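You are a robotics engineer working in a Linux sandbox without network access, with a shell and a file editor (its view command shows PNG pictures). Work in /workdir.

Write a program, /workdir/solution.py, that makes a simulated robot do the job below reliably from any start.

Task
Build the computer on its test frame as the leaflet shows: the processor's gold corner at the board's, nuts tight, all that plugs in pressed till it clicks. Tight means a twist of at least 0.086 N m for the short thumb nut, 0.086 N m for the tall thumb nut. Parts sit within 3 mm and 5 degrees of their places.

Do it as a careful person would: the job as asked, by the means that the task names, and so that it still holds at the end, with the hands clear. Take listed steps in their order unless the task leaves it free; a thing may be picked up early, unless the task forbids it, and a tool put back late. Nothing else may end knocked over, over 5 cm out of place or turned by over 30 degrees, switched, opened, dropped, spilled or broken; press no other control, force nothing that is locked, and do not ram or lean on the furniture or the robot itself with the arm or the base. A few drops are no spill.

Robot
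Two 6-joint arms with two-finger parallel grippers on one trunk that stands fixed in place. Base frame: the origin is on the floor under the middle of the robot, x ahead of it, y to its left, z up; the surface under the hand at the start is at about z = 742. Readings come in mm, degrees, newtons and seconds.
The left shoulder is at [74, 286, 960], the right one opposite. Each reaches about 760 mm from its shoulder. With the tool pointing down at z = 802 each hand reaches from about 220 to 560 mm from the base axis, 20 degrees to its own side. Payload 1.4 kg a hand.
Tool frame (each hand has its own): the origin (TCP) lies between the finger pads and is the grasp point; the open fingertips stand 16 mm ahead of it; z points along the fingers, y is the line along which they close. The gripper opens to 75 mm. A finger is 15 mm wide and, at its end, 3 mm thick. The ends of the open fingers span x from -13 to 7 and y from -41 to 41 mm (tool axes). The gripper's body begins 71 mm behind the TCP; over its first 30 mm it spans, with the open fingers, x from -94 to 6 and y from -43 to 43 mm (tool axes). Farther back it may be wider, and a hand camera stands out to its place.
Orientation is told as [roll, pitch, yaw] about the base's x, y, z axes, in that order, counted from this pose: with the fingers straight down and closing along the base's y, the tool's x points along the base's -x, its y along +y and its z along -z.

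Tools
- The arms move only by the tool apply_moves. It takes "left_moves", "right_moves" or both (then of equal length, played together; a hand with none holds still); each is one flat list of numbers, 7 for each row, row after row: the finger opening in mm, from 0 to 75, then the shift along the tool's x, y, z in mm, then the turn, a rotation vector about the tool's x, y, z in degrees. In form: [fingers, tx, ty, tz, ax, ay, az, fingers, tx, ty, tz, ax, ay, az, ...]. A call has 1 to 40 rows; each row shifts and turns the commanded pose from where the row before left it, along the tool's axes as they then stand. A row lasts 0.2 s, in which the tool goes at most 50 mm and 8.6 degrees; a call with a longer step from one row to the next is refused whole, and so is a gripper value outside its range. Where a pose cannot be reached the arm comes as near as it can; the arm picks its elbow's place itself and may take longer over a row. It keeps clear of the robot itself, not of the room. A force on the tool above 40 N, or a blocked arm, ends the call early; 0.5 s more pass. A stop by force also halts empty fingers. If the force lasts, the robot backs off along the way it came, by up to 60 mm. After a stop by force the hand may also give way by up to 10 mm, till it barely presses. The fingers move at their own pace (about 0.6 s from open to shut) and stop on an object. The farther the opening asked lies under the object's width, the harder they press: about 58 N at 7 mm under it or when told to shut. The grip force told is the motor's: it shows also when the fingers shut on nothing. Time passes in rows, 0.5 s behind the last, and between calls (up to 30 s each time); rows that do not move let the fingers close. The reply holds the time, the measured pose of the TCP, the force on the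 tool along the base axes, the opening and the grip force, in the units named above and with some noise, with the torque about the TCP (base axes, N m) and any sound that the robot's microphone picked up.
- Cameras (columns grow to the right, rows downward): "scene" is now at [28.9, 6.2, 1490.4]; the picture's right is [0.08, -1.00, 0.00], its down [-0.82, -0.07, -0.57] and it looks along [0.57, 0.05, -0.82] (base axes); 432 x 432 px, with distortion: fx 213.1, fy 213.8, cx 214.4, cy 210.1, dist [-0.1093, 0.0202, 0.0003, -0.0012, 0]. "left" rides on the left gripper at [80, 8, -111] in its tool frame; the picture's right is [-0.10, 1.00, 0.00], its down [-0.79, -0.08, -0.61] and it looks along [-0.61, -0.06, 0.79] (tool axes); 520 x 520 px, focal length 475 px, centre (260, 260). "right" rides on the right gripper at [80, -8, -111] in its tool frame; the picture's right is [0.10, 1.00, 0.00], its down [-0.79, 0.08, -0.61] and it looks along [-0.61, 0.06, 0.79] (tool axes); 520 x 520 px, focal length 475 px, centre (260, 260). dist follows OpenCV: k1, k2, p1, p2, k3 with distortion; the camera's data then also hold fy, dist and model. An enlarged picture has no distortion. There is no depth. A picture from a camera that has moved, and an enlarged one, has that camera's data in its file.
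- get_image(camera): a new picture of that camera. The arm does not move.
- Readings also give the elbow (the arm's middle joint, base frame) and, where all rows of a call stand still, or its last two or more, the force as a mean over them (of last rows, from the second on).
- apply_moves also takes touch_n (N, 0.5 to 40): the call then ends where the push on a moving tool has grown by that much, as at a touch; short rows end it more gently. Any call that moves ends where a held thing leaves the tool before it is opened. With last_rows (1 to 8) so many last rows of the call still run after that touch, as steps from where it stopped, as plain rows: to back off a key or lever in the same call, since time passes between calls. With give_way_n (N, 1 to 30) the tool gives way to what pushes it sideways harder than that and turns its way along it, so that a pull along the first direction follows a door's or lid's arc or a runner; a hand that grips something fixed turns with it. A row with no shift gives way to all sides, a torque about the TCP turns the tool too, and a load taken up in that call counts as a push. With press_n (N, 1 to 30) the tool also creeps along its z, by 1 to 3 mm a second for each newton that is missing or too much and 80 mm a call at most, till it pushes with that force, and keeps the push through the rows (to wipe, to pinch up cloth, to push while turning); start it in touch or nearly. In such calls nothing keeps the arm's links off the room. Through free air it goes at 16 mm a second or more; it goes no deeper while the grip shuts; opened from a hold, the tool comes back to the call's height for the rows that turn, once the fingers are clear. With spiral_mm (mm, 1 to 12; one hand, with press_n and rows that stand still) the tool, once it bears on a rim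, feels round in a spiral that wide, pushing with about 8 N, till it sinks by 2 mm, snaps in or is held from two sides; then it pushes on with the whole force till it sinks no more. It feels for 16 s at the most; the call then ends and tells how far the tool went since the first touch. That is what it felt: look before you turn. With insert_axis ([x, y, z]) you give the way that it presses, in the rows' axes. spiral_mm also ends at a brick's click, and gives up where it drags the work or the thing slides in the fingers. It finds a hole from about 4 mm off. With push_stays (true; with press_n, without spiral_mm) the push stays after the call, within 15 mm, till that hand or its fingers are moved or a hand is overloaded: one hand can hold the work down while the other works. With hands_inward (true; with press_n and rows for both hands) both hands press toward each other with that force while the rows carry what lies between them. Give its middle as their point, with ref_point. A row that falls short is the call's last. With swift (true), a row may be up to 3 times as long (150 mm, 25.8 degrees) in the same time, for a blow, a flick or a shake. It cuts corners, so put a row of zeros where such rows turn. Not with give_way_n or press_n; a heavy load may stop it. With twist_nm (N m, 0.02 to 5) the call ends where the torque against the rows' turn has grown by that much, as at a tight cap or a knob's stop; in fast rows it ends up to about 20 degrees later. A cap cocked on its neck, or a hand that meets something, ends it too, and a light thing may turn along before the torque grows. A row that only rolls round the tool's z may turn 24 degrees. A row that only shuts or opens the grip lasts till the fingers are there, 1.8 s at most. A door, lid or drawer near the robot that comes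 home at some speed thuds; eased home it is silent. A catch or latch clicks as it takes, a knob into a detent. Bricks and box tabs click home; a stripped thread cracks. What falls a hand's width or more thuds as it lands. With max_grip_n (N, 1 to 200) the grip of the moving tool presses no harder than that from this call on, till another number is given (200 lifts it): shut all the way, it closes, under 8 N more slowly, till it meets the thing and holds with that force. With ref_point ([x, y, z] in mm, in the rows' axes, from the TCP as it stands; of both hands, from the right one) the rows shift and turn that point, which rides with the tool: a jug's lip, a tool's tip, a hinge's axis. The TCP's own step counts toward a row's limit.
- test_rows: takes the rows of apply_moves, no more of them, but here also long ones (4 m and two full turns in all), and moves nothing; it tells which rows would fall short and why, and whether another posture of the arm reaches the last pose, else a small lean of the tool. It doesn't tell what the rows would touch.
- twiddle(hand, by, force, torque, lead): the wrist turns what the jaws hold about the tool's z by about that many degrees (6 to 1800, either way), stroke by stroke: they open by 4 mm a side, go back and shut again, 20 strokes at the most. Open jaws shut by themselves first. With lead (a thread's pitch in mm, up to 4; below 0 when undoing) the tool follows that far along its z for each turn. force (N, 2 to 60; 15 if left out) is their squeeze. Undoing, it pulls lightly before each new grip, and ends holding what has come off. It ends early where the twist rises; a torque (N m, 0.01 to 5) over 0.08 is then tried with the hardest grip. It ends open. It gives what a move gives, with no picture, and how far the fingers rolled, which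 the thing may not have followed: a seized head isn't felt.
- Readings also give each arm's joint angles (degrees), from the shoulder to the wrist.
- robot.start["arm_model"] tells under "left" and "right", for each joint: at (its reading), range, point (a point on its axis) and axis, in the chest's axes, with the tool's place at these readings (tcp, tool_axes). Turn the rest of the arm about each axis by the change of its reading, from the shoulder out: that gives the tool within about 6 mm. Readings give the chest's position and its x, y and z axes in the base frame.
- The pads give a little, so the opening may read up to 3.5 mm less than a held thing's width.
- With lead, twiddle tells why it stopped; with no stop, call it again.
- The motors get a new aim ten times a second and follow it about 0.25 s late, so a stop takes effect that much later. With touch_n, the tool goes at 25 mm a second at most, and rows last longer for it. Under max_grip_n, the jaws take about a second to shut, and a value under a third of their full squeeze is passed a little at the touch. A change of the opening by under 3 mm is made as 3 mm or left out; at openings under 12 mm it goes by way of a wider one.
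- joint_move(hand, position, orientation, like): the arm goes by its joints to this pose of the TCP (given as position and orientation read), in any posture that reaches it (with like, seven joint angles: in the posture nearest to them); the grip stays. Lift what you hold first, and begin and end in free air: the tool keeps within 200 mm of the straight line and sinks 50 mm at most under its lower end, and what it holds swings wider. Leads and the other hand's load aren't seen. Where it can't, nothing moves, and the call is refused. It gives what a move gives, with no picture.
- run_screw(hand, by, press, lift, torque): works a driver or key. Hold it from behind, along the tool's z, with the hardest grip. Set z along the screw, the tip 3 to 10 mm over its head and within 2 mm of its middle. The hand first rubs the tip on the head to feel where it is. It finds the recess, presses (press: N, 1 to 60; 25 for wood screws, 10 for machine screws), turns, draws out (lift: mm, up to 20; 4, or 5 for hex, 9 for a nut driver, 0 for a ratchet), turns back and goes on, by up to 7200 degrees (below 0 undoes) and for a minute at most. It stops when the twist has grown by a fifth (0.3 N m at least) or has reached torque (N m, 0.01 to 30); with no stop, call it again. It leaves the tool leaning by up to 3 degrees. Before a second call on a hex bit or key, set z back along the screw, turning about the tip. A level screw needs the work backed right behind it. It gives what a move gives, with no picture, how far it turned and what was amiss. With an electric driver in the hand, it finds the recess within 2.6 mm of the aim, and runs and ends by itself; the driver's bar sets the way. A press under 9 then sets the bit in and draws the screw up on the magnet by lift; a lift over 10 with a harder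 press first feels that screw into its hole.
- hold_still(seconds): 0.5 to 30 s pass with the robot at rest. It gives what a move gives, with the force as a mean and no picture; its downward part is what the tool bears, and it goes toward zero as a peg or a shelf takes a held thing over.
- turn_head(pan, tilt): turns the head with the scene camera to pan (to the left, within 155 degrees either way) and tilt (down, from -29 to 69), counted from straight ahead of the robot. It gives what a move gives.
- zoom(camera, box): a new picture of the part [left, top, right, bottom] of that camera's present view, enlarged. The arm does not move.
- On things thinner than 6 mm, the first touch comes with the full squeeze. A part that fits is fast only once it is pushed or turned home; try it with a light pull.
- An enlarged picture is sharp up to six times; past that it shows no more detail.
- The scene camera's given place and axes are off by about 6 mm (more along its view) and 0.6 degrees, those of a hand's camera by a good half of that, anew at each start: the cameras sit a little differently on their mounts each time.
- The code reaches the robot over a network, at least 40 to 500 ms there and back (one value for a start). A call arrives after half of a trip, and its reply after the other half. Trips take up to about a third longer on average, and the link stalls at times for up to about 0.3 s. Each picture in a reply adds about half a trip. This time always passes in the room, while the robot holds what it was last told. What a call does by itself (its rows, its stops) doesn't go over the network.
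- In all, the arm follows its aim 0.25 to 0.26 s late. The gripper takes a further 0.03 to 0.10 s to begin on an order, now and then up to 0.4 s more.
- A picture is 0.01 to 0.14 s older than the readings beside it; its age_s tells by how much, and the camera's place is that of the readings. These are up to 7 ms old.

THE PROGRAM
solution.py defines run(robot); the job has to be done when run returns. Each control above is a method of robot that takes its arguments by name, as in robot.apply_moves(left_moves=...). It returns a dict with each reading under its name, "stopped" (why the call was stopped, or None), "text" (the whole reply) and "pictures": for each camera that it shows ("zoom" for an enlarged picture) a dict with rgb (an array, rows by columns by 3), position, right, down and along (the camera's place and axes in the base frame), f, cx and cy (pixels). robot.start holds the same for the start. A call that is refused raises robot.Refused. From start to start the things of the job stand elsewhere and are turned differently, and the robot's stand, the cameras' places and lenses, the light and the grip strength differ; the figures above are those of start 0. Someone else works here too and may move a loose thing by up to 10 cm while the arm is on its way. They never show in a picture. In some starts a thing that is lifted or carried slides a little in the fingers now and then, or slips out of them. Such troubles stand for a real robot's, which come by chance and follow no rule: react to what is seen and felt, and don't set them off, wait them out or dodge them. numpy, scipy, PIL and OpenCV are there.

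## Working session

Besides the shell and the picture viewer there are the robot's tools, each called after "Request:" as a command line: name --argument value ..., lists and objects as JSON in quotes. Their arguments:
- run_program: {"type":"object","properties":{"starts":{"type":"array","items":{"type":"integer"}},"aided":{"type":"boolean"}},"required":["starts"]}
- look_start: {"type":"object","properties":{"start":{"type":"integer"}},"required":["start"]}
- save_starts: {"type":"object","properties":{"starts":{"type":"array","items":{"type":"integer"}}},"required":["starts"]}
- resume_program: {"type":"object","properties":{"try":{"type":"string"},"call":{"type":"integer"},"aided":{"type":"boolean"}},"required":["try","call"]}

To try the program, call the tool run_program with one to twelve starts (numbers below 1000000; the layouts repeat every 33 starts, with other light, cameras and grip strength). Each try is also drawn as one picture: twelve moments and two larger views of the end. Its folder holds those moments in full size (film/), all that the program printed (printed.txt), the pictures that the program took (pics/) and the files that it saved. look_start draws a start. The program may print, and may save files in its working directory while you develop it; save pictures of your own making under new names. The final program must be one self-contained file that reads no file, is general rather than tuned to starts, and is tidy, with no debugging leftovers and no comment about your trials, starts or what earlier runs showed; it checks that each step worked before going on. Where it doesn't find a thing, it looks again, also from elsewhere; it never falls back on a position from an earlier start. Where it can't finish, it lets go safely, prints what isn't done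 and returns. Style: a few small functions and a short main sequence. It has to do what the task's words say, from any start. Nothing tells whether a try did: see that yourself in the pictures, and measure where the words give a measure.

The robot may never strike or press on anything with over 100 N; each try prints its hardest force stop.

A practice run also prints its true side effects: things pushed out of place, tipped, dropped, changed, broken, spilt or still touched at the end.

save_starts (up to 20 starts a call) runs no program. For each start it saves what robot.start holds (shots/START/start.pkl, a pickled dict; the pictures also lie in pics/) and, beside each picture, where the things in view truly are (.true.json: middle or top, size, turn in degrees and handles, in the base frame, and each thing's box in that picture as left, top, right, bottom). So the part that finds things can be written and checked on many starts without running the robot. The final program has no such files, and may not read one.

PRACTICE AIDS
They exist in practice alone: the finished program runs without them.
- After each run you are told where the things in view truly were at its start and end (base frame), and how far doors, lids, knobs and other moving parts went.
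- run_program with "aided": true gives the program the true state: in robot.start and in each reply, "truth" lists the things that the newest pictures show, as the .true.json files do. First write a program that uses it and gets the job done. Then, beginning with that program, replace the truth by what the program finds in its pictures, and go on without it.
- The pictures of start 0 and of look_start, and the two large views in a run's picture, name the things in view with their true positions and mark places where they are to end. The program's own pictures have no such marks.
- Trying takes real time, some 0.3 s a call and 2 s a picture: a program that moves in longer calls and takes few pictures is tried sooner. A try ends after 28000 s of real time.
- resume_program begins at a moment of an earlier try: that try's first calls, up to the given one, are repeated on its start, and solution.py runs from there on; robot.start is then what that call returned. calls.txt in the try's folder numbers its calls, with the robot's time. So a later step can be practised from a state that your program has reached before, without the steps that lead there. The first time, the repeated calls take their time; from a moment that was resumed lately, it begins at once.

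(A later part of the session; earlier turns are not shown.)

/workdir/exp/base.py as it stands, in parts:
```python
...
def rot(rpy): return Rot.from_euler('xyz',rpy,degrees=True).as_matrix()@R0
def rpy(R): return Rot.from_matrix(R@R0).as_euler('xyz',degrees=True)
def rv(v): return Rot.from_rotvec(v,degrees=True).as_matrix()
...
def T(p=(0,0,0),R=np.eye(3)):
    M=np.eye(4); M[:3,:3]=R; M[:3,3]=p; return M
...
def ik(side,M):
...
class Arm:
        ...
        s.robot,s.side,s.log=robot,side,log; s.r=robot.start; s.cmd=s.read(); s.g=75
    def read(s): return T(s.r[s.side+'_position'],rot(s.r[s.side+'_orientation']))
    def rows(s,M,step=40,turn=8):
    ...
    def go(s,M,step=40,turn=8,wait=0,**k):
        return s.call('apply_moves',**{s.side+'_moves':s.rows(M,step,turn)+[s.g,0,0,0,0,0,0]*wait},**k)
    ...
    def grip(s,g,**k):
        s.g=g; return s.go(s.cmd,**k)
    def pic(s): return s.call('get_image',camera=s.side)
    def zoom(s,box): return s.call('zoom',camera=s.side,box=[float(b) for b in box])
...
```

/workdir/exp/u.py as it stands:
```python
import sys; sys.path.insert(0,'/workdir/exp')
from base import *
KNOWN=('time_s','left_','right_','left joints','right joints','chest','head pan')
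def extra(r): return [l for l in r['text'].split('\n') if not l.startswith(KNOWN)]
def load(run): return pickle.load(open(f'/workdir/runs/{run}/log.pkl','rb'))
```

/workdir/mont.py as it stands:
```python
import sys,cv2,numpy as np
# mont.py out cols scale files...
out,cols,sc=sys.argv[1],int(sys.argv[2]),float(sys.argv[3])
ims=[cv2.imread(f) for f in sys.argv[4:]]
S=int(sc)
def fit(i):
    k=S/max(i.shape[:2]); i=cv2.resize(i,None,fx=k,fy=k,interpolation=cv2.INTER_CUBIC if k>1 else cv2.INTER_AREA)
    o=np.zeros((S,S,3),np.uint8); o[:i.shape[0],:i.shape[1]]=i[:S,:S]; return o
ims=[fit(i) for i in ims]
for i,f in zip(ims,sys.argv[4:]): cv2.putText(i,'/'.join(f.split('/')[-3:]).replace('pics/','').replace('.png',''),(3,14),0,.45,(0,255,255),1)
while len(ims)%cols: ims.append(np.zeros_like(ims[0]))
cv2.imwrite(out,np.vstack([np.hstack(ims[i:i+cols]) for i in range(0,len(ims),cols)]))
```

View /tmp/m.png

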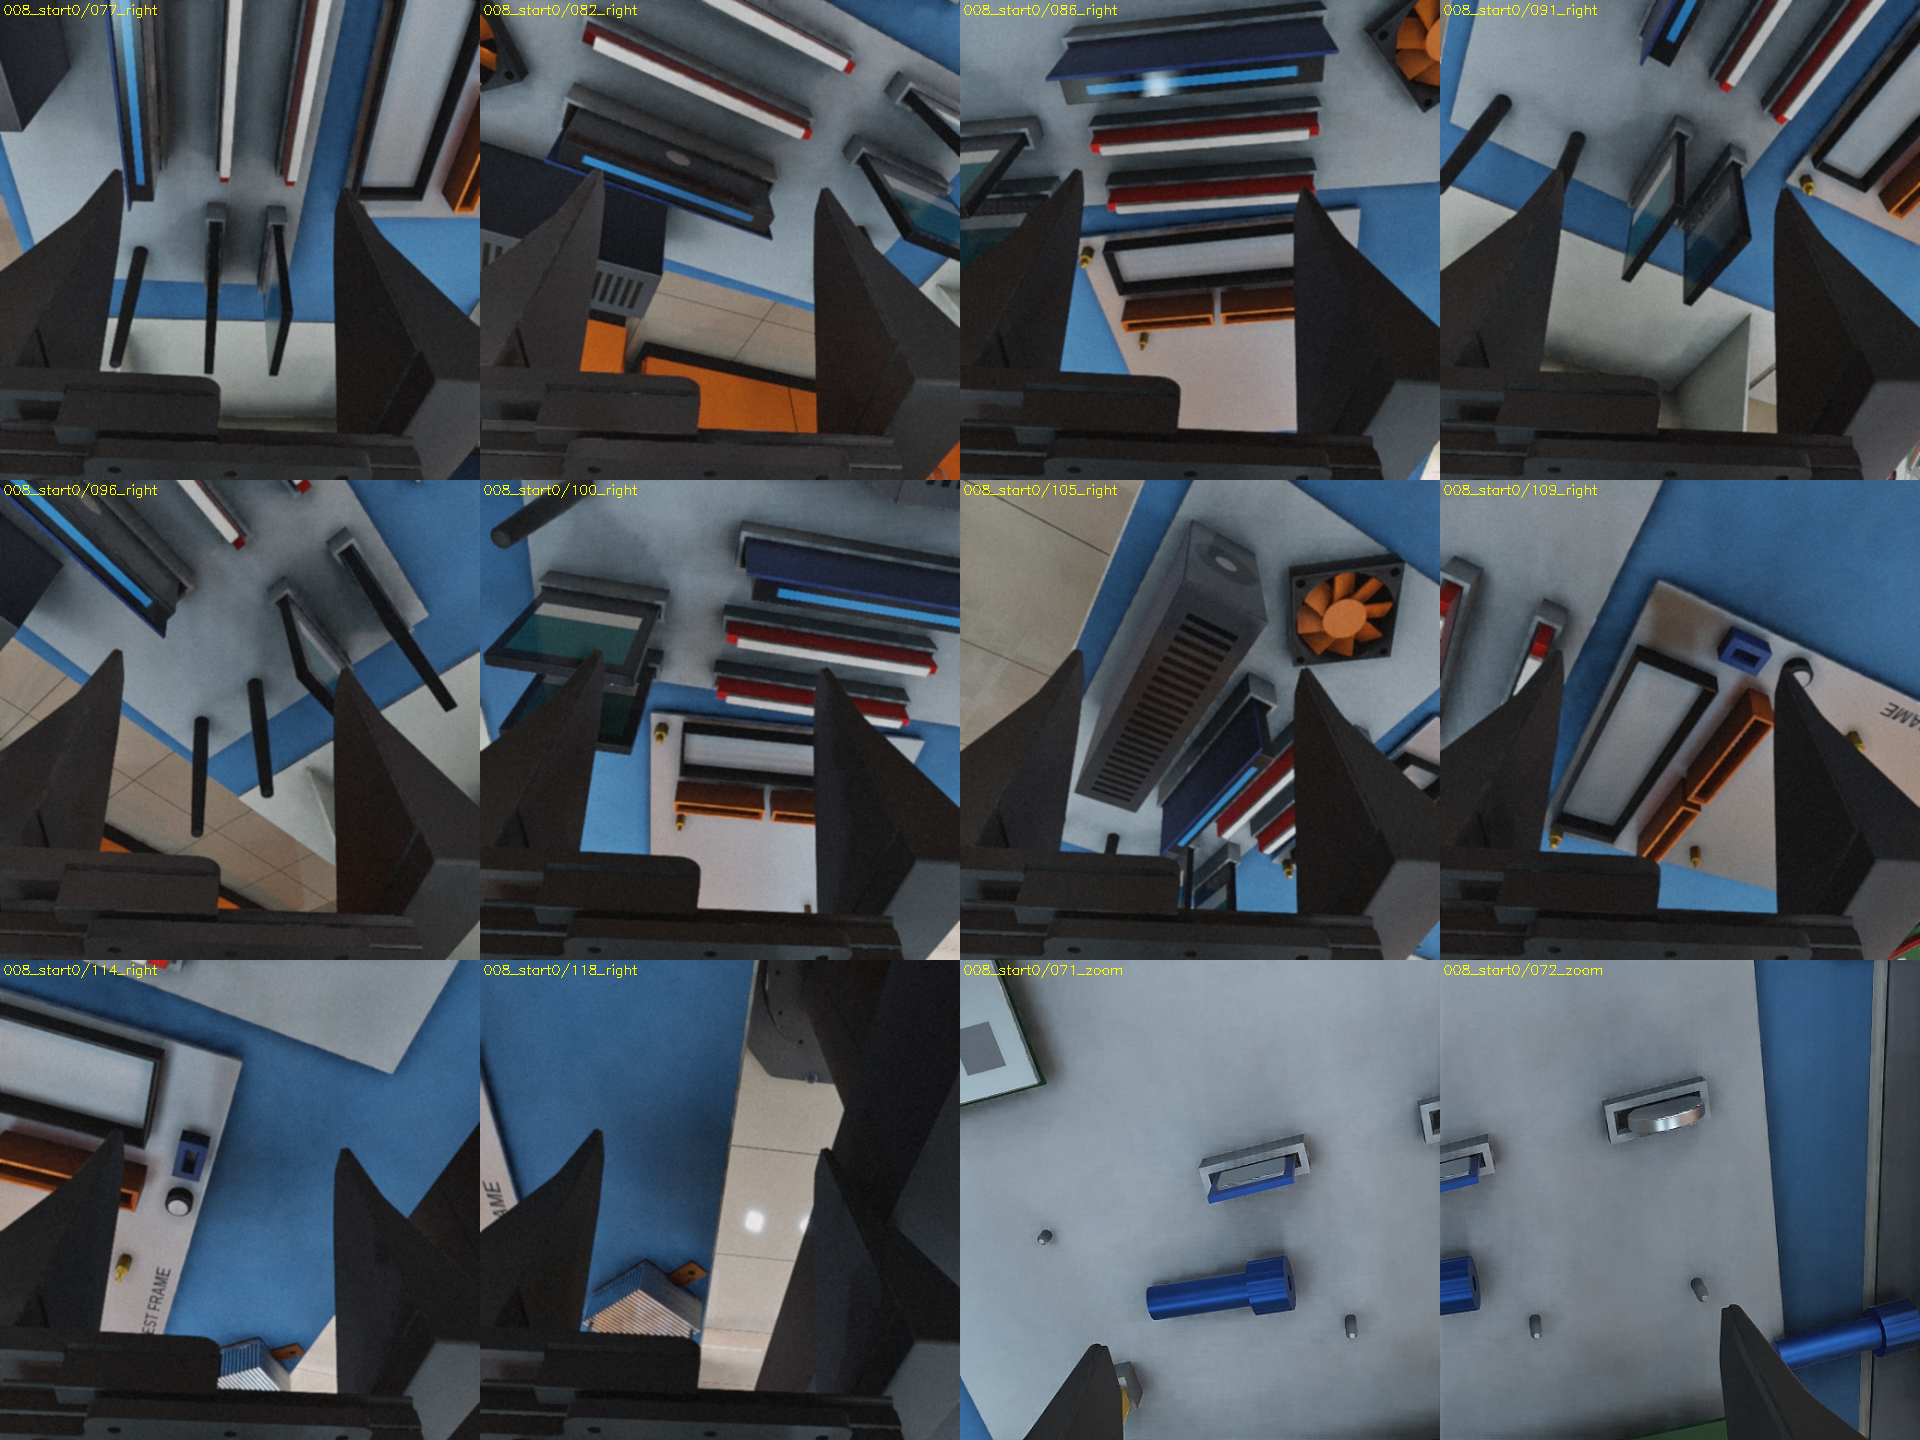

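```bash
cd /workdir; cat >> exp/u.py <<'E'
def cam_T(c):
    R=np.stack([c['right'],c['down'],c['along']],1); U,_,V=np.linalg.svd(R); return T(c['position'],U@V)
def rect(pics,M,xr,yr,z,s,grid=10,poses=None):
    X,Y=np.meshgrid(np.arange(xr[0],xr[1],1/s),np.arange(yr[1],yr[0],-1/s))
    P=np.stack([X,Y,np.full_like(X,z)],-1)@M[:3,:3].T+M[:3,3]; can=np.zeros(X.shape+(3,),np.uint8)
    for i,c in enumerate(pics):
        C=cam_T(c) if poses is None else poses[i]
        d=(P-C[:3,3])@C[:3,:3]; u=c['cx']+c['f']*d[...,0]/d[...,2]; v=c['cy']+c['f']*d[...,1]/d[...,2]
        n=c['rgb'].shape[0]; m=(u>1)&(u<n-2)&(v>1)&(v<n-2)
        can[m]=cv2.remap(c['rgb'],u.astype('f4'),v.astype('f4'),cv2.INTER_CUBIC)[m][:,::-1]
    can=(255*(can/255)**.75).astype(np.uint8)
    if grid:
        for x in np.arange(np.ceil(xr[0]/grid)*grid,xr[1],grid):
            cv2.putText(can,'%d'%x,(int((x-xr[0])*s)-10,12),0,.4,(0,255,255),1)
            for y in np.arange(np.ceil(yr[0]/grid)*grid,yr[1],grid): cv2.circle(can,(int(round((x-xr[0])*s)),int(round((yr[1]-y)*s))),1,(255,0,255),-1)
        for y in np.arange(np.ceil(yr[0]/grid)*grid,yr[1],grid): cv2.putText(can,'%d'%y,(0,int((yr[1]-y)*s)+4),0,.4,(0,255,255),1)
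    return can
def survey(s): return [r['pictures']['zoom'] for r in pickle.load(open(f'/workdir/runs/006_start{s}/survey.pkl','rb'))[1:]]
E
python3 - <<'E'
import sys; sys.path.insert(0,'exp')
from u import *
a=rect(survey(1),T([510,252,0],rv([0,0,-90])),(-110,110),(-320,110),763.6,4)
b=rect(survey(1),T([458,-1,0],rv([0,0,3])),(-165,165),(-120,120),746,3.5)
c=rect(survey(2),T([429,19,0],rv([0,0,83])),(-165,165),(-120,120),746,3.5)
can=np.zeros((a.shape[0],a.shape[1]+b.shape[1],3),np.uint8); can[:,:a.shape[1]]=a; can[:b.shape[0],a.shape[1]:]=b; can[b.shape[0]:2*b.shape[0],a.shape[1]:]=c
cv2.imwrite('/tmp/m.png',can)
E
```

```text
(no output)
```

View /tmp/m.png

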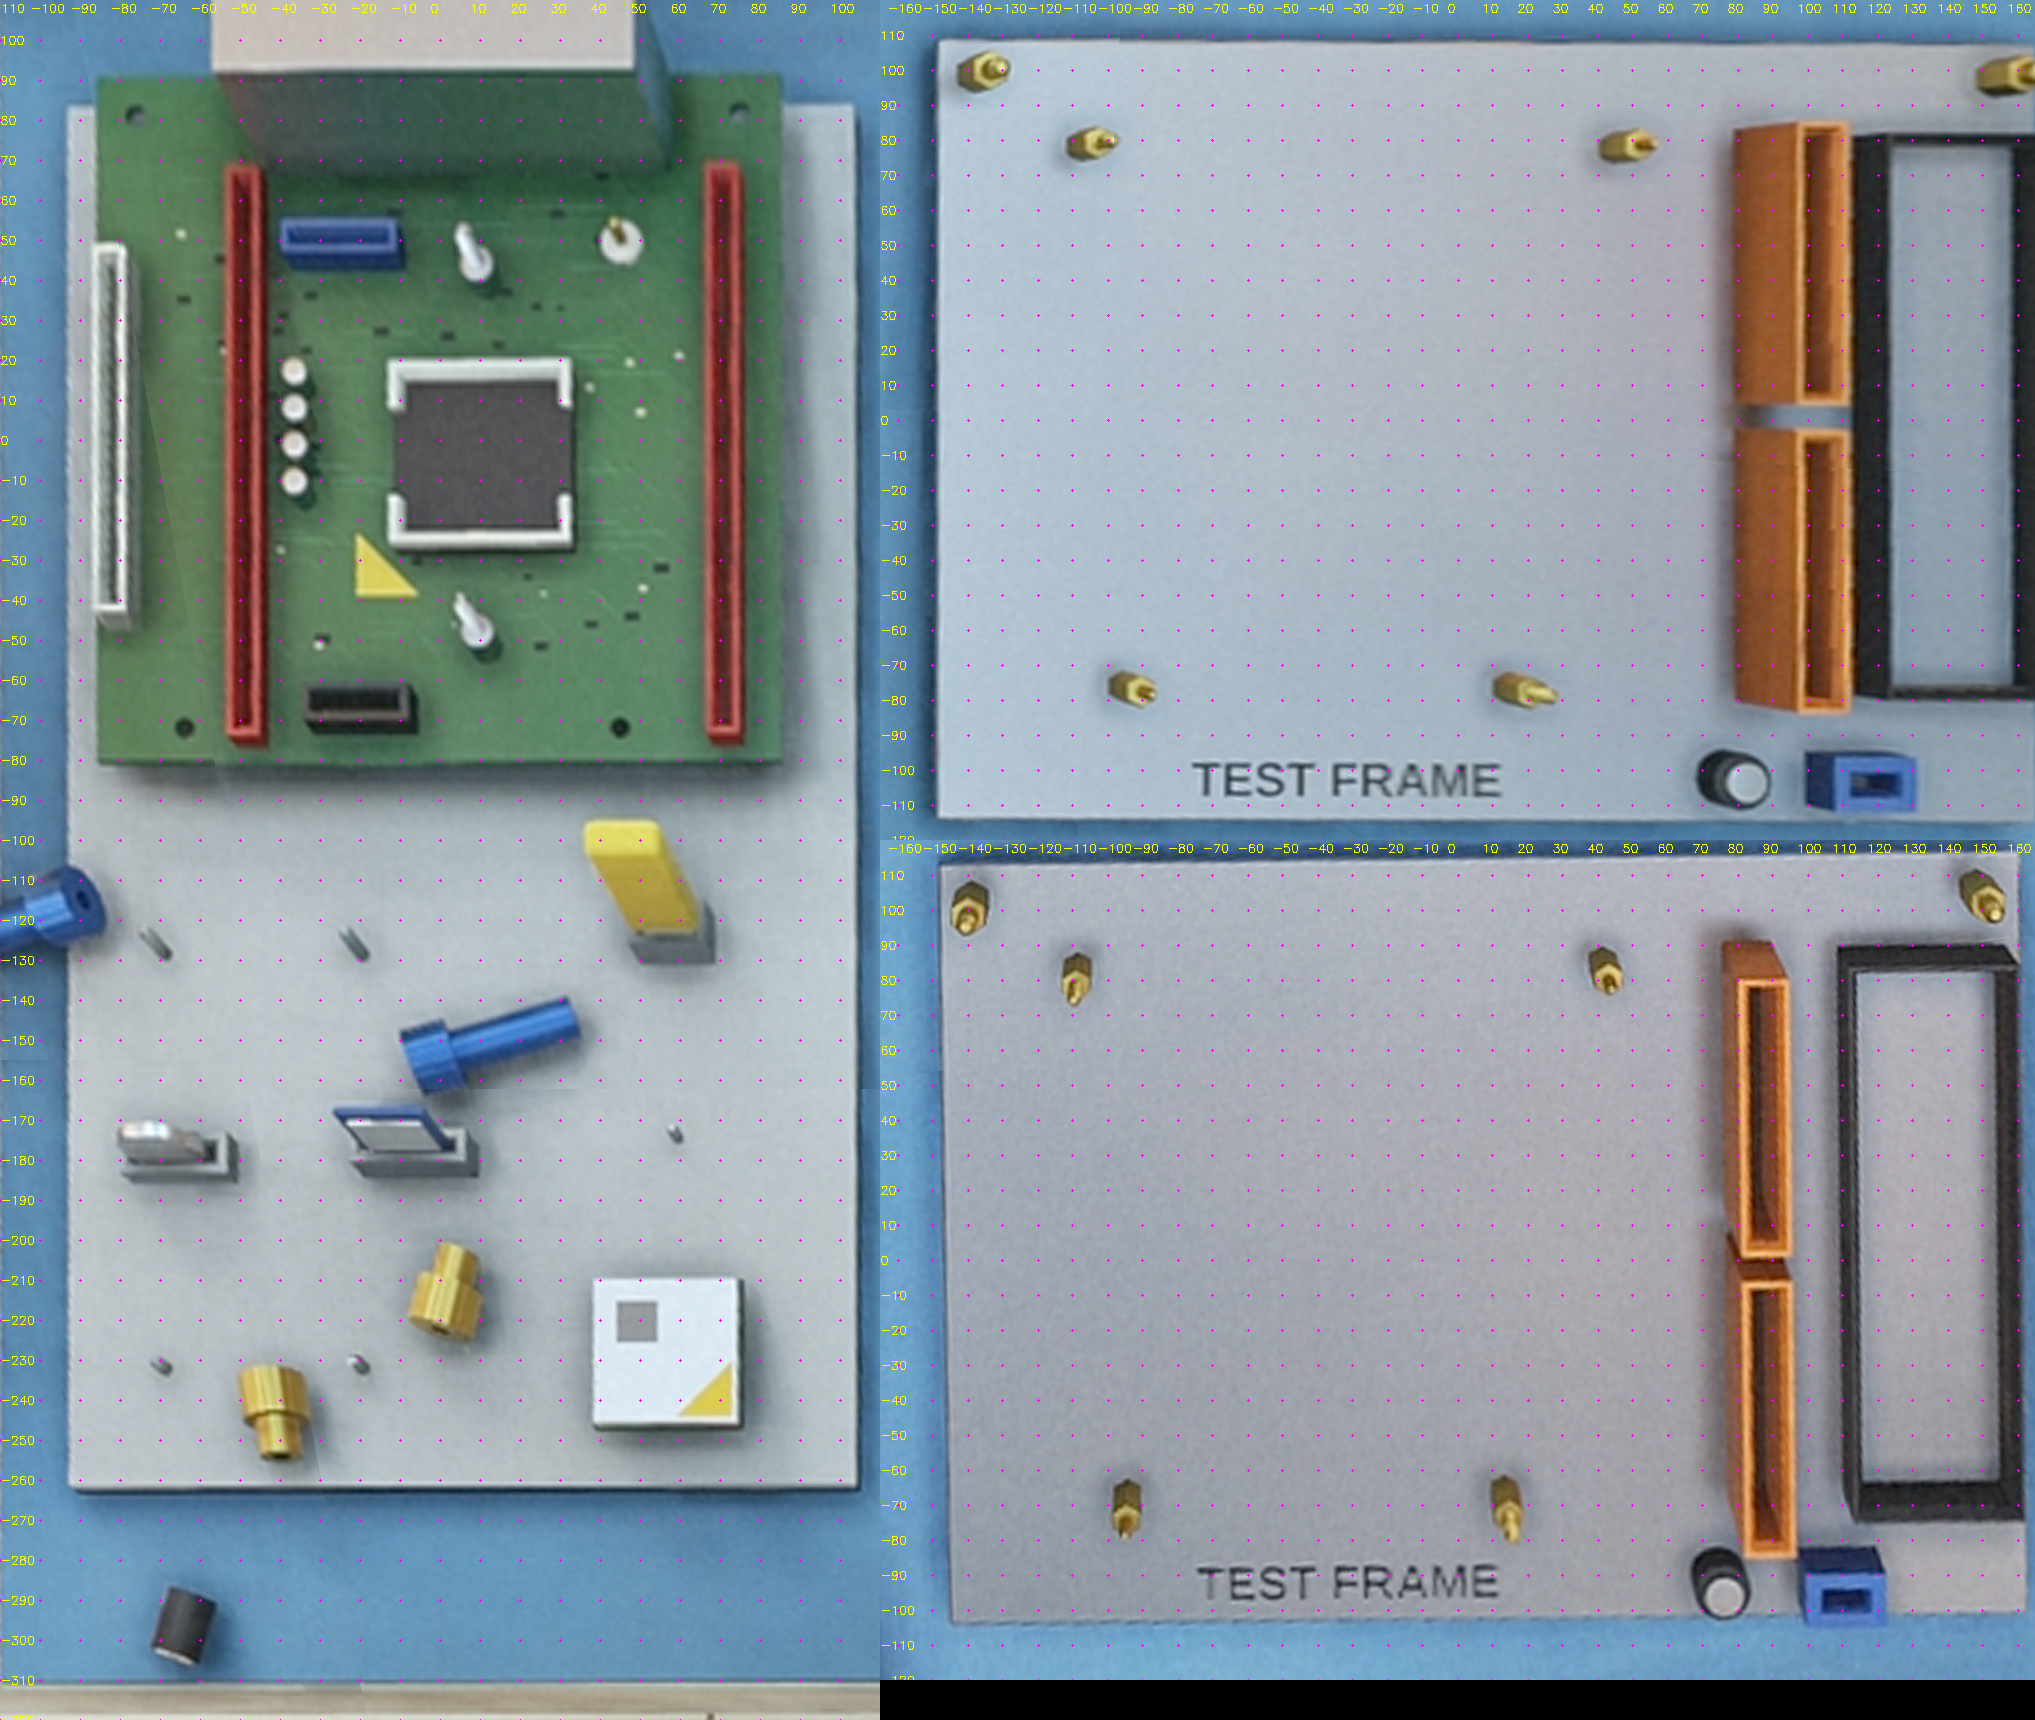

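```bash
cd /workdir
cat > exp/e2.py <<'E'
LO,HI=np.array([-148,-88,22,-85,5,-115]),np.array([173,118,172,85,175,115])
def ok(side,M):
    q=ik(side,M); return q is not None and (q>LO).all() and (q<HI).all()
def view(A,P,d,yaw,tilt,roll=0,zoom=True):
    # put point P on the ray through the upper middle of the picture, d from the camera
    R=rot([roll,tilt,yaw]); ray=np.array([-.42,0,.91]); cam=np.array([80,8 if A.side=='left' else -8,-111])
    M=T(np.array(P)-R@(cam+ray*d),R)
    if not ok(A.side,M): print('skip',P,d,yaw,tilt); return
    A.go(T([0,0,0])@M); 
    if 'out of reach' in A.r['text']: print('short',P,yaw,tilt); A.cmd=A.read()
    A.pic()
    if zoom: A.zoom([130,20,390,280])
def main(robot,L,R):
    R.go(T([200,-520,1000],rot([0,0,-45])))
    L.go(T([420,20,880],rot([0,-10,-30])))
    for g in (75,50,25,12,0):
        L.grip(g,wait=3); L.pic(); L.zoom([130,100,390,360])
    L.grip(75,wait=3)
    for P,d in (([428,312,765],260),([480,330,765],200),([400,330,765],200),([400,270,765],200),([470,270,765],200),([290,280,760],220),([245,350,755],200),([200,270,755],190),([205,380,750],190)):
        for yaw,tilt in ((-70,0),(0,-15),(70,0)):
            view(L,P,d,yaw,tilt)
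    L.go(T([300,250,950],rot([0,0,0])))
    for P,d in (([429,60,750],330),([360,130,760],210),([480,110,760],210),([350,0,750],210),([420,100,760],230)):
        for yaw,tilt in ((-90,0),(-30,-15),(40,-10)):
            view(L,P,d,yaw,tilt)
    L.go(T([200,520,1000],rot([0,0,45])))
    R.go(T([380,-280,980],rot([0,0,0])))
    for g in (75,50,25,12,0):
        R.grip(g,wait=3); R.pic(); R.zoom([130,100,390,360])
    R.grip(75,wait=3)
    for P,d in (([375,-215,770],290),([330,-260,780],260),([420,-260,780],280),([520,-215,790],260),([535,-320,800],260),([390,-354,800],260),([207,-175,770],220),([188,-359,760],220)):
        for yaw,tilt in ((-70,0),(0,-15),(70,0)):
            view(R,P,d,yaw,tilt)
    R.go(T([380,-100,950],rot([0,0,0])))
    for P,d in (([429,-40,750],330),([340,-100,750],210),([490,-70,750],210)):
        for yaw,tilt in ((90,0),(30,-15),(-40,-10)):
            view(R,P,d,yaw,tilt)
E
cat exp/base.py exp/e2.py > solution.py
```

```text
(no output)
```

Request:
run_program --starts '[2]' --aided true

```text
start 2: the program ran to its end; ended at 302 s after 260 calls; force stops 1, the hardest at 46 N; side effects: none; picture: runs/009_start2/film.png
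truly, at the start (base frame, mm): test frame middle [429.0, 19.0, 758.0], turned 83.0 degrees; main board middle [428.0, 312.0, 779.0], turned -91.0 degrees; processor middle [197.0, 261.0, 758.0], turned -1.0 degrees; finned cooler middle [207.0, -175.0, 765.0], turned -46.0 degrees; power supply middle [390.0, -354.0, 788.0], turned -90.0 degrees; short thumb nut middle [223.0, 408.0, 756.0], turned -171.0 degrees; tall thumb nut middle [304.0, 390.0, 769.0], turned -91.0 degrees; memory module middle [375.0, -192.0, 766.0], turned -90.0 degrees; solid state drive middle [520.0, -193.0, 798.0], turned -90.0 degrees; aerial middle [535.0, -298.0, 802.0], turned -90.0 degrees; tall thumb nut middle [305.0, 309.0, 755.0], turned -177.0 degrees; memory module middle [375.0, -234.0, 766.0], turned -90.0 degrees; solid state drive middle [520.0, -238.0, 798.0], turned -90.0 degrees; aerial middle [535.0, -353.0, 802.0], turned -90.0 degrees; graphics card middle [375.0, -281.0, 782.0], turned -90.0 degrees; cooler fan middle [188.0, -359.0, 754.0], turned -103.0 degrees
truly, at the end (base frame, mm): test frame middle [430.0, 19.0, 758.0], turned 83.0 degrees; main board middle [428.0, 312.0, 779.0], turned -91.0 degrees; processor middle [197.0, 261.0, 758.0], turned -1.0 degrees; finned cooler middle [207.0, -175.0, 765.0], turned -46.0 degrees; short thumb nut middle [223.0, 408.0, 756.0], turned -171.0 degrees; tall thumb nut middle [304.0, 390.0, 769.0], turned -91.0 degrees; memory module middle [375.0, -192.0, 766.0], turned -90.0 degrees; solid state drive middle [520.0, -193.0, 798.0], turned -90.0 degrees; tall thumb nut middle [305.0, 309.0, 755.0], turned -177.0 degrees; memory module middle [375.0, -234.0, 766.0], turned -90.0 degrees; solid state drive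 middle [520.0, -238.0, 798.0], turned -90.0 degrees; graphics card middle [375.0, -281.0, 782.0], turned -90.0 degrees; boot stick middle [305.0, 260.0, 773.0], turned -91.0 degrees; card holder middle [385.0, -278.0, 757.0], turned -90.0 degrees; patch chart middle [728.0, -197.0, 918.0], turned 90.0 degrees; orange box middle [370.0, 547.0, 758.0], turned -90.0 degrees
short [245, 350, 755] 70 0
short [200, 270, 755] -70 0
short [200, 270, 755] 0 -15
short [200, 270, 755] 70 0
short [205, 380, 750] -70 0
short [205, 380, 750] 0 -15
short [205, 380, 750] 70 0
short [360, 130, 760] -30 -15
short [360, 130, 760] 40 -10
skip [535, -320, 800] 260 -70 0
short [207, -175, 770] 0 -15
short [207, -175, 770] 70 0
short [188, -359, 760] -70 0
short [188, -359, 760] 0 -15
short [188, -359, 760] 70 0
```

```bash
cd /workdir; python3 mont.py /tmp/m.png 4 480 $(ls runs/009_start2/pics/*_left.png | sed -n '2p;4p;6p') $(ls runs/009_start2/pics/*_zoom.png | sed -n '5p;9p;11p;12p;14p;15p;18p;21p;22p;23p;24p;26p;27p')
```

```text
(no output)
```

View /tmp/m.png

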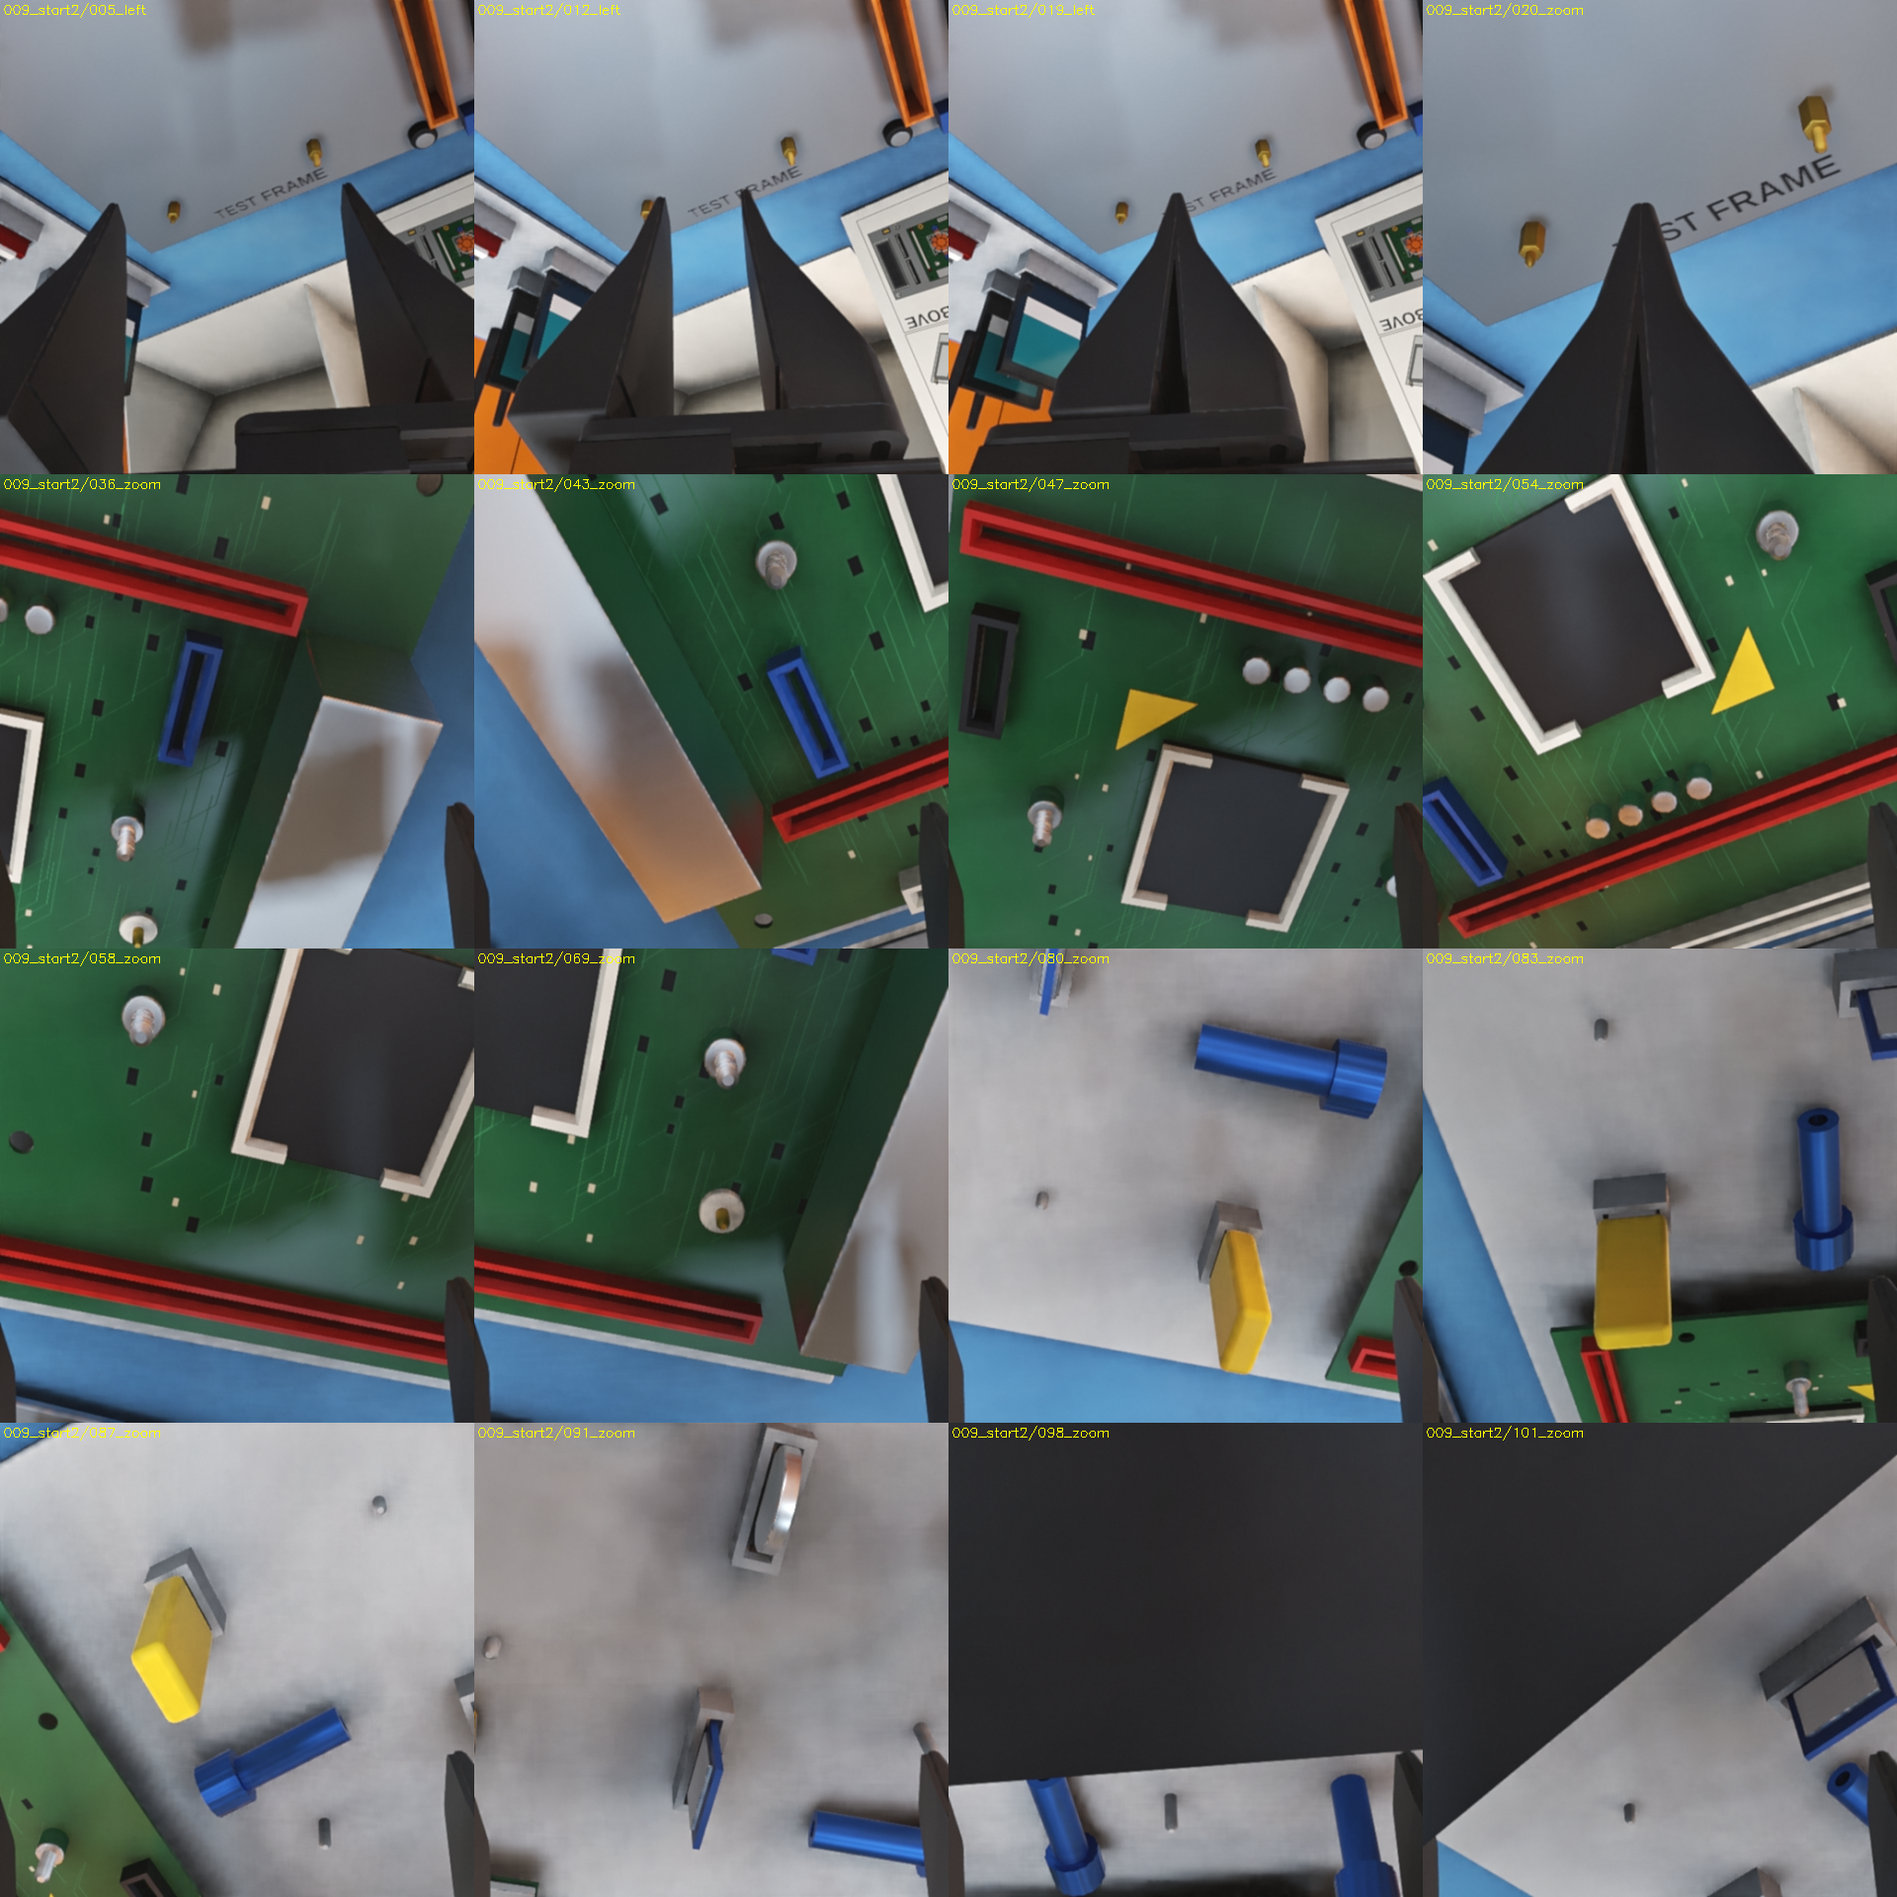

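```bash
cd /workdir; python3 - <<'E'
import sys; sys.path.insert(0,'exp')
from u import *
L=load('009_start2'); seen={}
for i,e in enumerate(L):
    for t in e['r'].get('truth',[]) if isinstance(e['r'].get('truth'),list) else []: seen[t['name']]=t
    if e['name']=='apply_moves' and extra(e['r']): print(i,e['cmd'][:3,3],rpy(e['cmd'][:3,:3]),'->',e['r'][e['side']+'_position'],e['r'][e['side']+'_orientation'],[x.split(':',1)[-1][:110] for x in extra(e['r'])])
for k,t in seen.items(): print(k,t.get('centre'),t.get('size'),t.get('yaw'),t.get('foot_top_z'))
E
python3 mont.py /tmp/m.png 4 480 runs/009_start2/film/0[3-9]*.png runs/009_start2/film/10*
```

```text
78 [251.15 343.51 826.  ] [ 0.  0. 70.] -> [221.9, 342.7, 820.9] [0.2, -14.3, 2.1] [" row 1 (row 1: the arm would meet the robot's body; short by 2.0 mm and 5.0 degrees)"]
81 [192.55 267.08 816.9 ] [  0.   0. -70.] -> [208.2, 303.1, 820.2] [2.4, -7.1, -36.5] [" row 6 (row 6: the arm would meet the robot's body; short by 5.0 mm and 5.0 degrees)"]
84 [184.17 262.   814.84] [  0. -15.   0.] -> [208.1, 302.4, 820.1] [2.4, -7.2, -36.1] [" row 1 (row 1: the arm would meet the robot's body; short by 9.0 mm and 7.0 degrees)"]
87 [207.59 267.45 816.9 ] [ 0.  0. 70.] -> [205.5, 297.2, 819.3] [1.6, -6.2, -23.0] [" row 3 (row 3: the arm would meet the robot's body; short by 3.0 mm and 8.0 degrees)"]
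90 [197.55 377.08 811.9 ] [  0.   0. -70.] -> [206.8, 318.1, 818.9] [2.0, -5.0, -34.4] [" row 2 (row 2: the arm would meet the robot's body; short by 7.0 mm and 4.0 degrees)"]
93 [189.17 372.   809.84] [  0. -15.   0.] -> [193.0, 364.2, 810.3] [0.9, -13.2, -5.6] [" row 5 (row 5: the arm would meet the robot's body; short by 6.0 mm and 4.0 degrees)"]
96 [212.59 377.45 811.9 ] [ 0.  0. 70.] -> [192.9, 364.3, 810.3] [0.9, -13.2, -5.6] [" row 1 (row 1: the arm would meet the robot's body; short by 2.0 mm and 8.0 degrees)"]
99 [300. 250. 950.] [0. 0. 0.] -> [212.2, 340.7, 839.4] [0.0, -10.6, -4.1] [" row 2 (row 2: the arm would meet the robot's body; short by 24.0 mm and 2.0 degrees)"]
109 [352.  138.2 840.1] [  0.   0. -90.] -> [277.0, 169.2, 762.3] [7.3, -12.6, -90.5] [' 1, the hardest at 46 N', ' the force on the tool passed its limit at 46 N (the readings are from after the stop); the commanded pose is ']
112 [331.19 137.4  835.25] [ -0. -15. -30.] -> [267.4, 177.2, 755.6] [1.1, -24.3, -46.2] [" row 7 (row 7: the arm would meet the robot's body; short by 3.0 mm and 8.0 degrees)", ' 1, the hardest at 46 N']
115 [348.3  109.74 837.46] [ -0. -10.  40.] -> [266.3, 175.7, 755.9] [0.4, -24.2, -43.7] [" row 1 (row 1: the arm would meet the robot's body; short by 9.0 mm and 6.0 degrees)", ' 1, the hardest at 46 N']
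118 [472.  118.2 840.1] [  0.   0. -90.] -> [469.8, 112.3, 836.5] [-0.7, -1.3, -90.0] [' 1, the hardest at 46 N']
121 [451.19 117.4  835.25] [ -0. -15. -30.] -> [451.5, 113.1, 831.9] [-1.4, -15.2, -30.1] [' 1, the hardest at 46 N']
124 [468.3   89.74 837.46] [ -0. -10.  40.] -> [470.6, 88.2, 839.6] [-1.3, -9.0, 40.1] [' 1, the hardest at 46 N']
127 [342.    8.2 830.1] [  0.   0. -90.] -> [345.5, 6.9, 830.8] [-0.2, -1.0, -89.3] [' 1, the hardest at 46 N']
130 [321.19   7.4  825.25] [ -0. -15. -30.] -> [321.0, 2.2, 825.4] [-1.3, -14.9, -30.2] [' 1, the hardest at 46 N']
133 [338.3  -20.26 827.46] [ -0. -10.  40.] -> [339.3, -23.3, 831.9] [-1.4, -9.1, 40.1] [' 1, the hardest at 46 N']
136 [412.  116.6 858.3] [  0.   0. -90.] -> [414.1, 112.7, 855.8] [-0.2, -1.1, -89.6] [' 1, the hardest at 46 N']
139 [380.08 113.81 850.65] [ -0. -15. -30.] -> [380.8, 110.0, 848.7] [-1.6, -15.3, -29.9] [' 1, the hardest at 46 N']
142 [399.54  72.39 853.92] [ -0. -10.  40.] -> [401.6, 73.1, 854.2] [-1.0, -8.9, 40.4] [' 1, the hardest at 46 N']
145 [ 200.  520. 1000.] [ 0.  0. 45.] -> [200.6, 520.9, 990.9] [-0.8, 1.1, 45.5] [' 1, the hardest at 46 N']
146 [ 380. -280.  980.] [0. 0. 0.] -> [381.2, -279.5, 983.6] [-0.5, -0.5, 0.1] [' 1, the hardest at 46 N']
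147 [ 380. -280.  980.] [0. 0. 0.] -> [381.3, -279.5, 983.7] [-0.4, -0.5, 0.1] [' 1, the hardest at 46 N']
150 [ 380. -280.  980.] [0. 0. 0.] -> [380.5, -279.6, 983.8] [-0.3, -0.4, 0.1] [' 1, the hardest at 46 N']
153 [ 380. -280.  980.] [0. 0. 0.] -> [380.7, -279.7, 983.9] [-0.3, -0.4, 0.0] [' 1, the hardest at 46 N']
156 [ 380. -280.  980.] [0. 0. 0.] -> [380.7, -279.7, 983.9] [-0.3, -0.4, 0.0] [' 1, the hardest at 46 N']
159 [ 380. -280.  980.] [0. 0. 0.] -> [380.7, -279.8, 983.8] [-0.3, -0.4, 0.0] [' 1, the hardest at 46 N']
162 [ 380. -280.  980.] [0. 0. 0.] -> [380.8, -279.7, 983.8] [-0.3, -0.4, 0.0] [' 1, the hardest at 46 N']
163 [ 368.22 -172.98  922.9 ] [  0.   0. -70.] -> [369.7, -176.9, 924.1] [-0.2, -0.6, -69.9] [' 1, the hardest at 46 N']
166 [ 295.05 -207.    906.87] [  0. -15.   0.] -> [296.5, -211.0, 909.1] [-0.4, -14.8, -0.1] [' 1, the hardest at 46 N']
169 [ 353.19 -251.54  922.9 ] [ 0.  0. 70.] -> [354.0, -252.8, 925.0] [-0.6, -0.1, 70.0] [' 1, the hardest at 46 N']
172 [ 327.53 -229.82  905.6 ] [  0.   0. -70.] -> [329.7, -231.5, 907.1] [0.0, -0.3, -69.3] [' 1, the hardest at 46 N']
175 [ 269.29 -252.    893.76] [  0. -15.   0.] -> [271.6, -255.7, 895.3] [-0.6, -15.1, 0.0] [' 1, the hardest at 46 N']
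178 [ 312.5 -284.7  905.6] [ 0.  0. 70.] -> [313.1, -288.1, 907.2] [-0.2, 0.0, 69.8] [' 1, the hardest at 46 N']
181 [ 414.66 -221.93  923.8 ] [  0.   0. -70.] -> [414.2, -225.4, 925.1] [0.4, -0.4, -69.7] [' 1, the hardest at 46 N']
184 [ 346.46 -252.    909.17] [  0. -15.   0.] -> [349.9, -256.6, 909.4] [-0.5, -14.8, -0.2] [' 1, the hardest at 46 N']
187 [ 399.62 -292.6   923.8 ] [ 0.  0. 70.] -> [400.7, -294.2, 924.5] [-0.3, -0.1, 69.8] [' 1, the hardest at 46 N']
190 [ 517.53 -184.82  915.6 ] [  0.   0. -70.] -> [517.7, -189.7, 917.7] [0.4, -0.2, -69.9] [' 1, the hardest at 46 N']
193 [ 459.29 -207.    903.76] [  0. -15.   0.] -> [460.0, -211.9, 901.6] [-0.5, -14.8, -0.3] [' 1, the hardest at 46 N']
196 [ 502.5 -239.7  915.6] [ 0.  0. 70.] -> [503.2, -242.8, 917.4] [-0.5, -0.3, 69.6] [' 1, the hardest at 46 N']
199 [ 474.29 -312.    913.76] [  0. -15.   0.] -> [474.7, -313.3, 911.4] [0.0, -14.9, 0.3] [' 1, the hardest at 46 N']
202 [ 517.5 -344.7  925.6] [ 0.  0. 70.] -> [517.1, -347.0, 927.7] [-0.3, 0.0, 69.8] [' 1, the hardest at 46 N']
205 [ 387.53 -323.82  925.6 ] [  0.   0. -70.] -> [389.8, -325.8, 925.3] [0.1, -0.1, -69.9] [' 1, the hardest at 46 N']
208 [ 329.29 -346.    913.76] [  0. -15.   0.] -> [332.0, -348.7, 913.3] [-0.3, -14.9, -0.2] [' 1, the hardest at 46 N']
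211 [ 372.5 -378.7  925.6] [ 0.  0. 70.] -> [373.8, -382.4, 926.3] [-0.4, -0.2, 69.3] [' 1, the hardest at 46 N']
214 [ 210.28 -160.61  859.2 ] [  0.   0. -70.] -> [213.7, -162.0, 857.1] [0.1, -0.1, -70.2] [' 1, the hardest at 46 N']
217 [ 171.94 -167.    852.95] [  0. -15.   0.] -> [200.3, -164.6, 855.2] [2.1, -4.7, -47.9] [" row 4 (row 4: the arm would meet the robot's body; short by 4.0 mm and 8.0 degrees)", ' 1, the hardest at 46 N']
220 [ 195.24 -183.92  859.2 ] [ 0.  0. 70.] -> [197.3, -180.2, 858.0] [-1.0, -1.6, 41.0] [" row 12 (row 12: the arm would meet the robot's body; short by 1.0 mm and 5.0 degrees)", ' 1, the hardest at 46 N']
223 [ 191.28 -344.61  849.2 ] [  0.   0. -70.] -> [197.1, -202.4, 856.4] [-0.7, -1.6, 25.8] [" row 3 (row 3: the arm would meet the robot's body; short by 12.0 mm and 8.0 degrees)", ' 1, the hardest at 46 N']
226 [ 152.94 -351.    842.95] [  0. -15.   0.] -> [197.1, -202.4, 856.4] [-0.7, -1.6, 25.9] [" row 1 (row 1: the arm would meet the robot's body; short by 38.0 mm and 7.0 degrees)", ' 1, the hardest at 46 N']
229 [ 176.24 -367.92  849.2 ] [ 0.  0. 70.] -> [197.1, -202.4, 856.4] [-0.7, -1.6, 25.8] [" row 1 (row 1: the arm would meet the robot's body; short by 28.0 mm and 7.0 degrees)", ' 1, the hardest at 46 N']
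232 [ 380. -100.  950.] [0. 0. 0.] -> [381.1, -100.4, 951.9] [0.0, -0.2, 0.1] [' 1, the hardest at 46 N']
233 [421.  -98.6 939.3] [ 0.  0. 90.] -> [420.8, -101.0, 938.0] [0.6, 0.0, 89.6] [' 1, the hardest at 46 N']
236 [333.55 -85.87 917.68] [  0. -15.  30.] -> [333.9, -86.9, 917.3] [0.2, -14.6, 29.8] [' 1, the hardest at 46 N']
239 [364.75  24.35 926.25] [  0. -10. -40.] -> [365.5, 20.3, 927.3] [0.3, -9.8, -40.6] [' 1, the hardest at 46 N']
242 [ 332.  -108.2  830.1] [ 0.  0. 90.] -> [331.4, -110.1, 827.8] [0.6, 0.3, 89.6] [' 1, the hardest at 46 N']
245 [ 311.19 -107.4   825.25] [  0. -15.  30.] -> [309.0, -108.2, 823.8] [0.5, -14.5, 30.0] [' 1, the hardest at 46 N']
248 [328.3  -79.74 827.46] [  0. -10. -40.] -> [327.5, -80.9, 828.3] [0.3, -9.6, -40.2] [' 1, the hardest at 46 N']
251 [482.  -78.2 830.1] [ 0.  0. 90.] -> [480.3, -79.5, 831.6] [0.0, -0.3, 89.7] [' 1, the hardest at 46 N']
254 [461.19 -77.4  825.25] [  0. -15.  30.] -> [459.5, -78.3, 822.2] [0.4, -14.5, 30.0] [' 1, the hardest at 46 N']
257 [478.3  -49.74 827.46] [  0. -10. -40.] -> [478.5, -52.2, 830.1] [0.5, -9.5, -40.6] [' 1, the hardest at 46 N']
test frame [430.0, 19.0, 758.0] [310.0, 220.0, 33.0] 83.0 [742.0, 775.0]
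main board [428.0, 312.0, 779.0] [170.0, 170.0, 35.0] -91.0 [762.0, 797.0]
processor [197.0, 261.0, 758.0] [38.0, 38.0, 4.0] -1.0 [756.0, 760.0]
finned cooler [207.0, -175.0, 765.0] [58.0, 106.0, 35.0] -46.0 [748.0, 783.0]
power supply [390.0, -354.0, 788.0] [40.0, 150.0, 81.0] -90.0 [748.0, 829.0]
short thumb nut [223.0, 408.0, 756.0] [16.0, 16.0, 20.0] -171.0 [748.0, 764.0]
tall thumb nut [305.0, 309.0, 755.0] [16.0, 16.0, 42.0] -177.0 [745.0, 765.0]
memory module [375.0, -234.0, 766.0] [6.0, 133.0, 37.0] -90.0 [748.0, 785.0]
solid state drive [520.0, -238.0, 798.0] [7.0, 70.0, 100.0] -90.0 [748.0, 848.0]
aerial [535.0, -298.0, 802.0] [12.0, 12.0, 108.0] -90.0 [748.0, 856.0]
graphics card [375.0, -281.0, 782.0] [15.0, 130.0, 69.0] -90.0 [747.0, 817.0]
cooler fan [188.0, -359.0, 754.0] [60.0, 60.0, 15.0] -103.0 [742.0, 766.0]
boot stick [305.0, 260.0, 773.0] [18.0, 8.0, 50.0] -91.0 [748.0, 798.0]
clock cell [251.0, 387.0, 758.0] [20.0, 3.0, 20.0] -91.0 [746.0, 769.0]
beeper [254.0, 106.0, 748.0] [12.0, 12.0, 16.0] 75.0 [742.0, 754.0]
```

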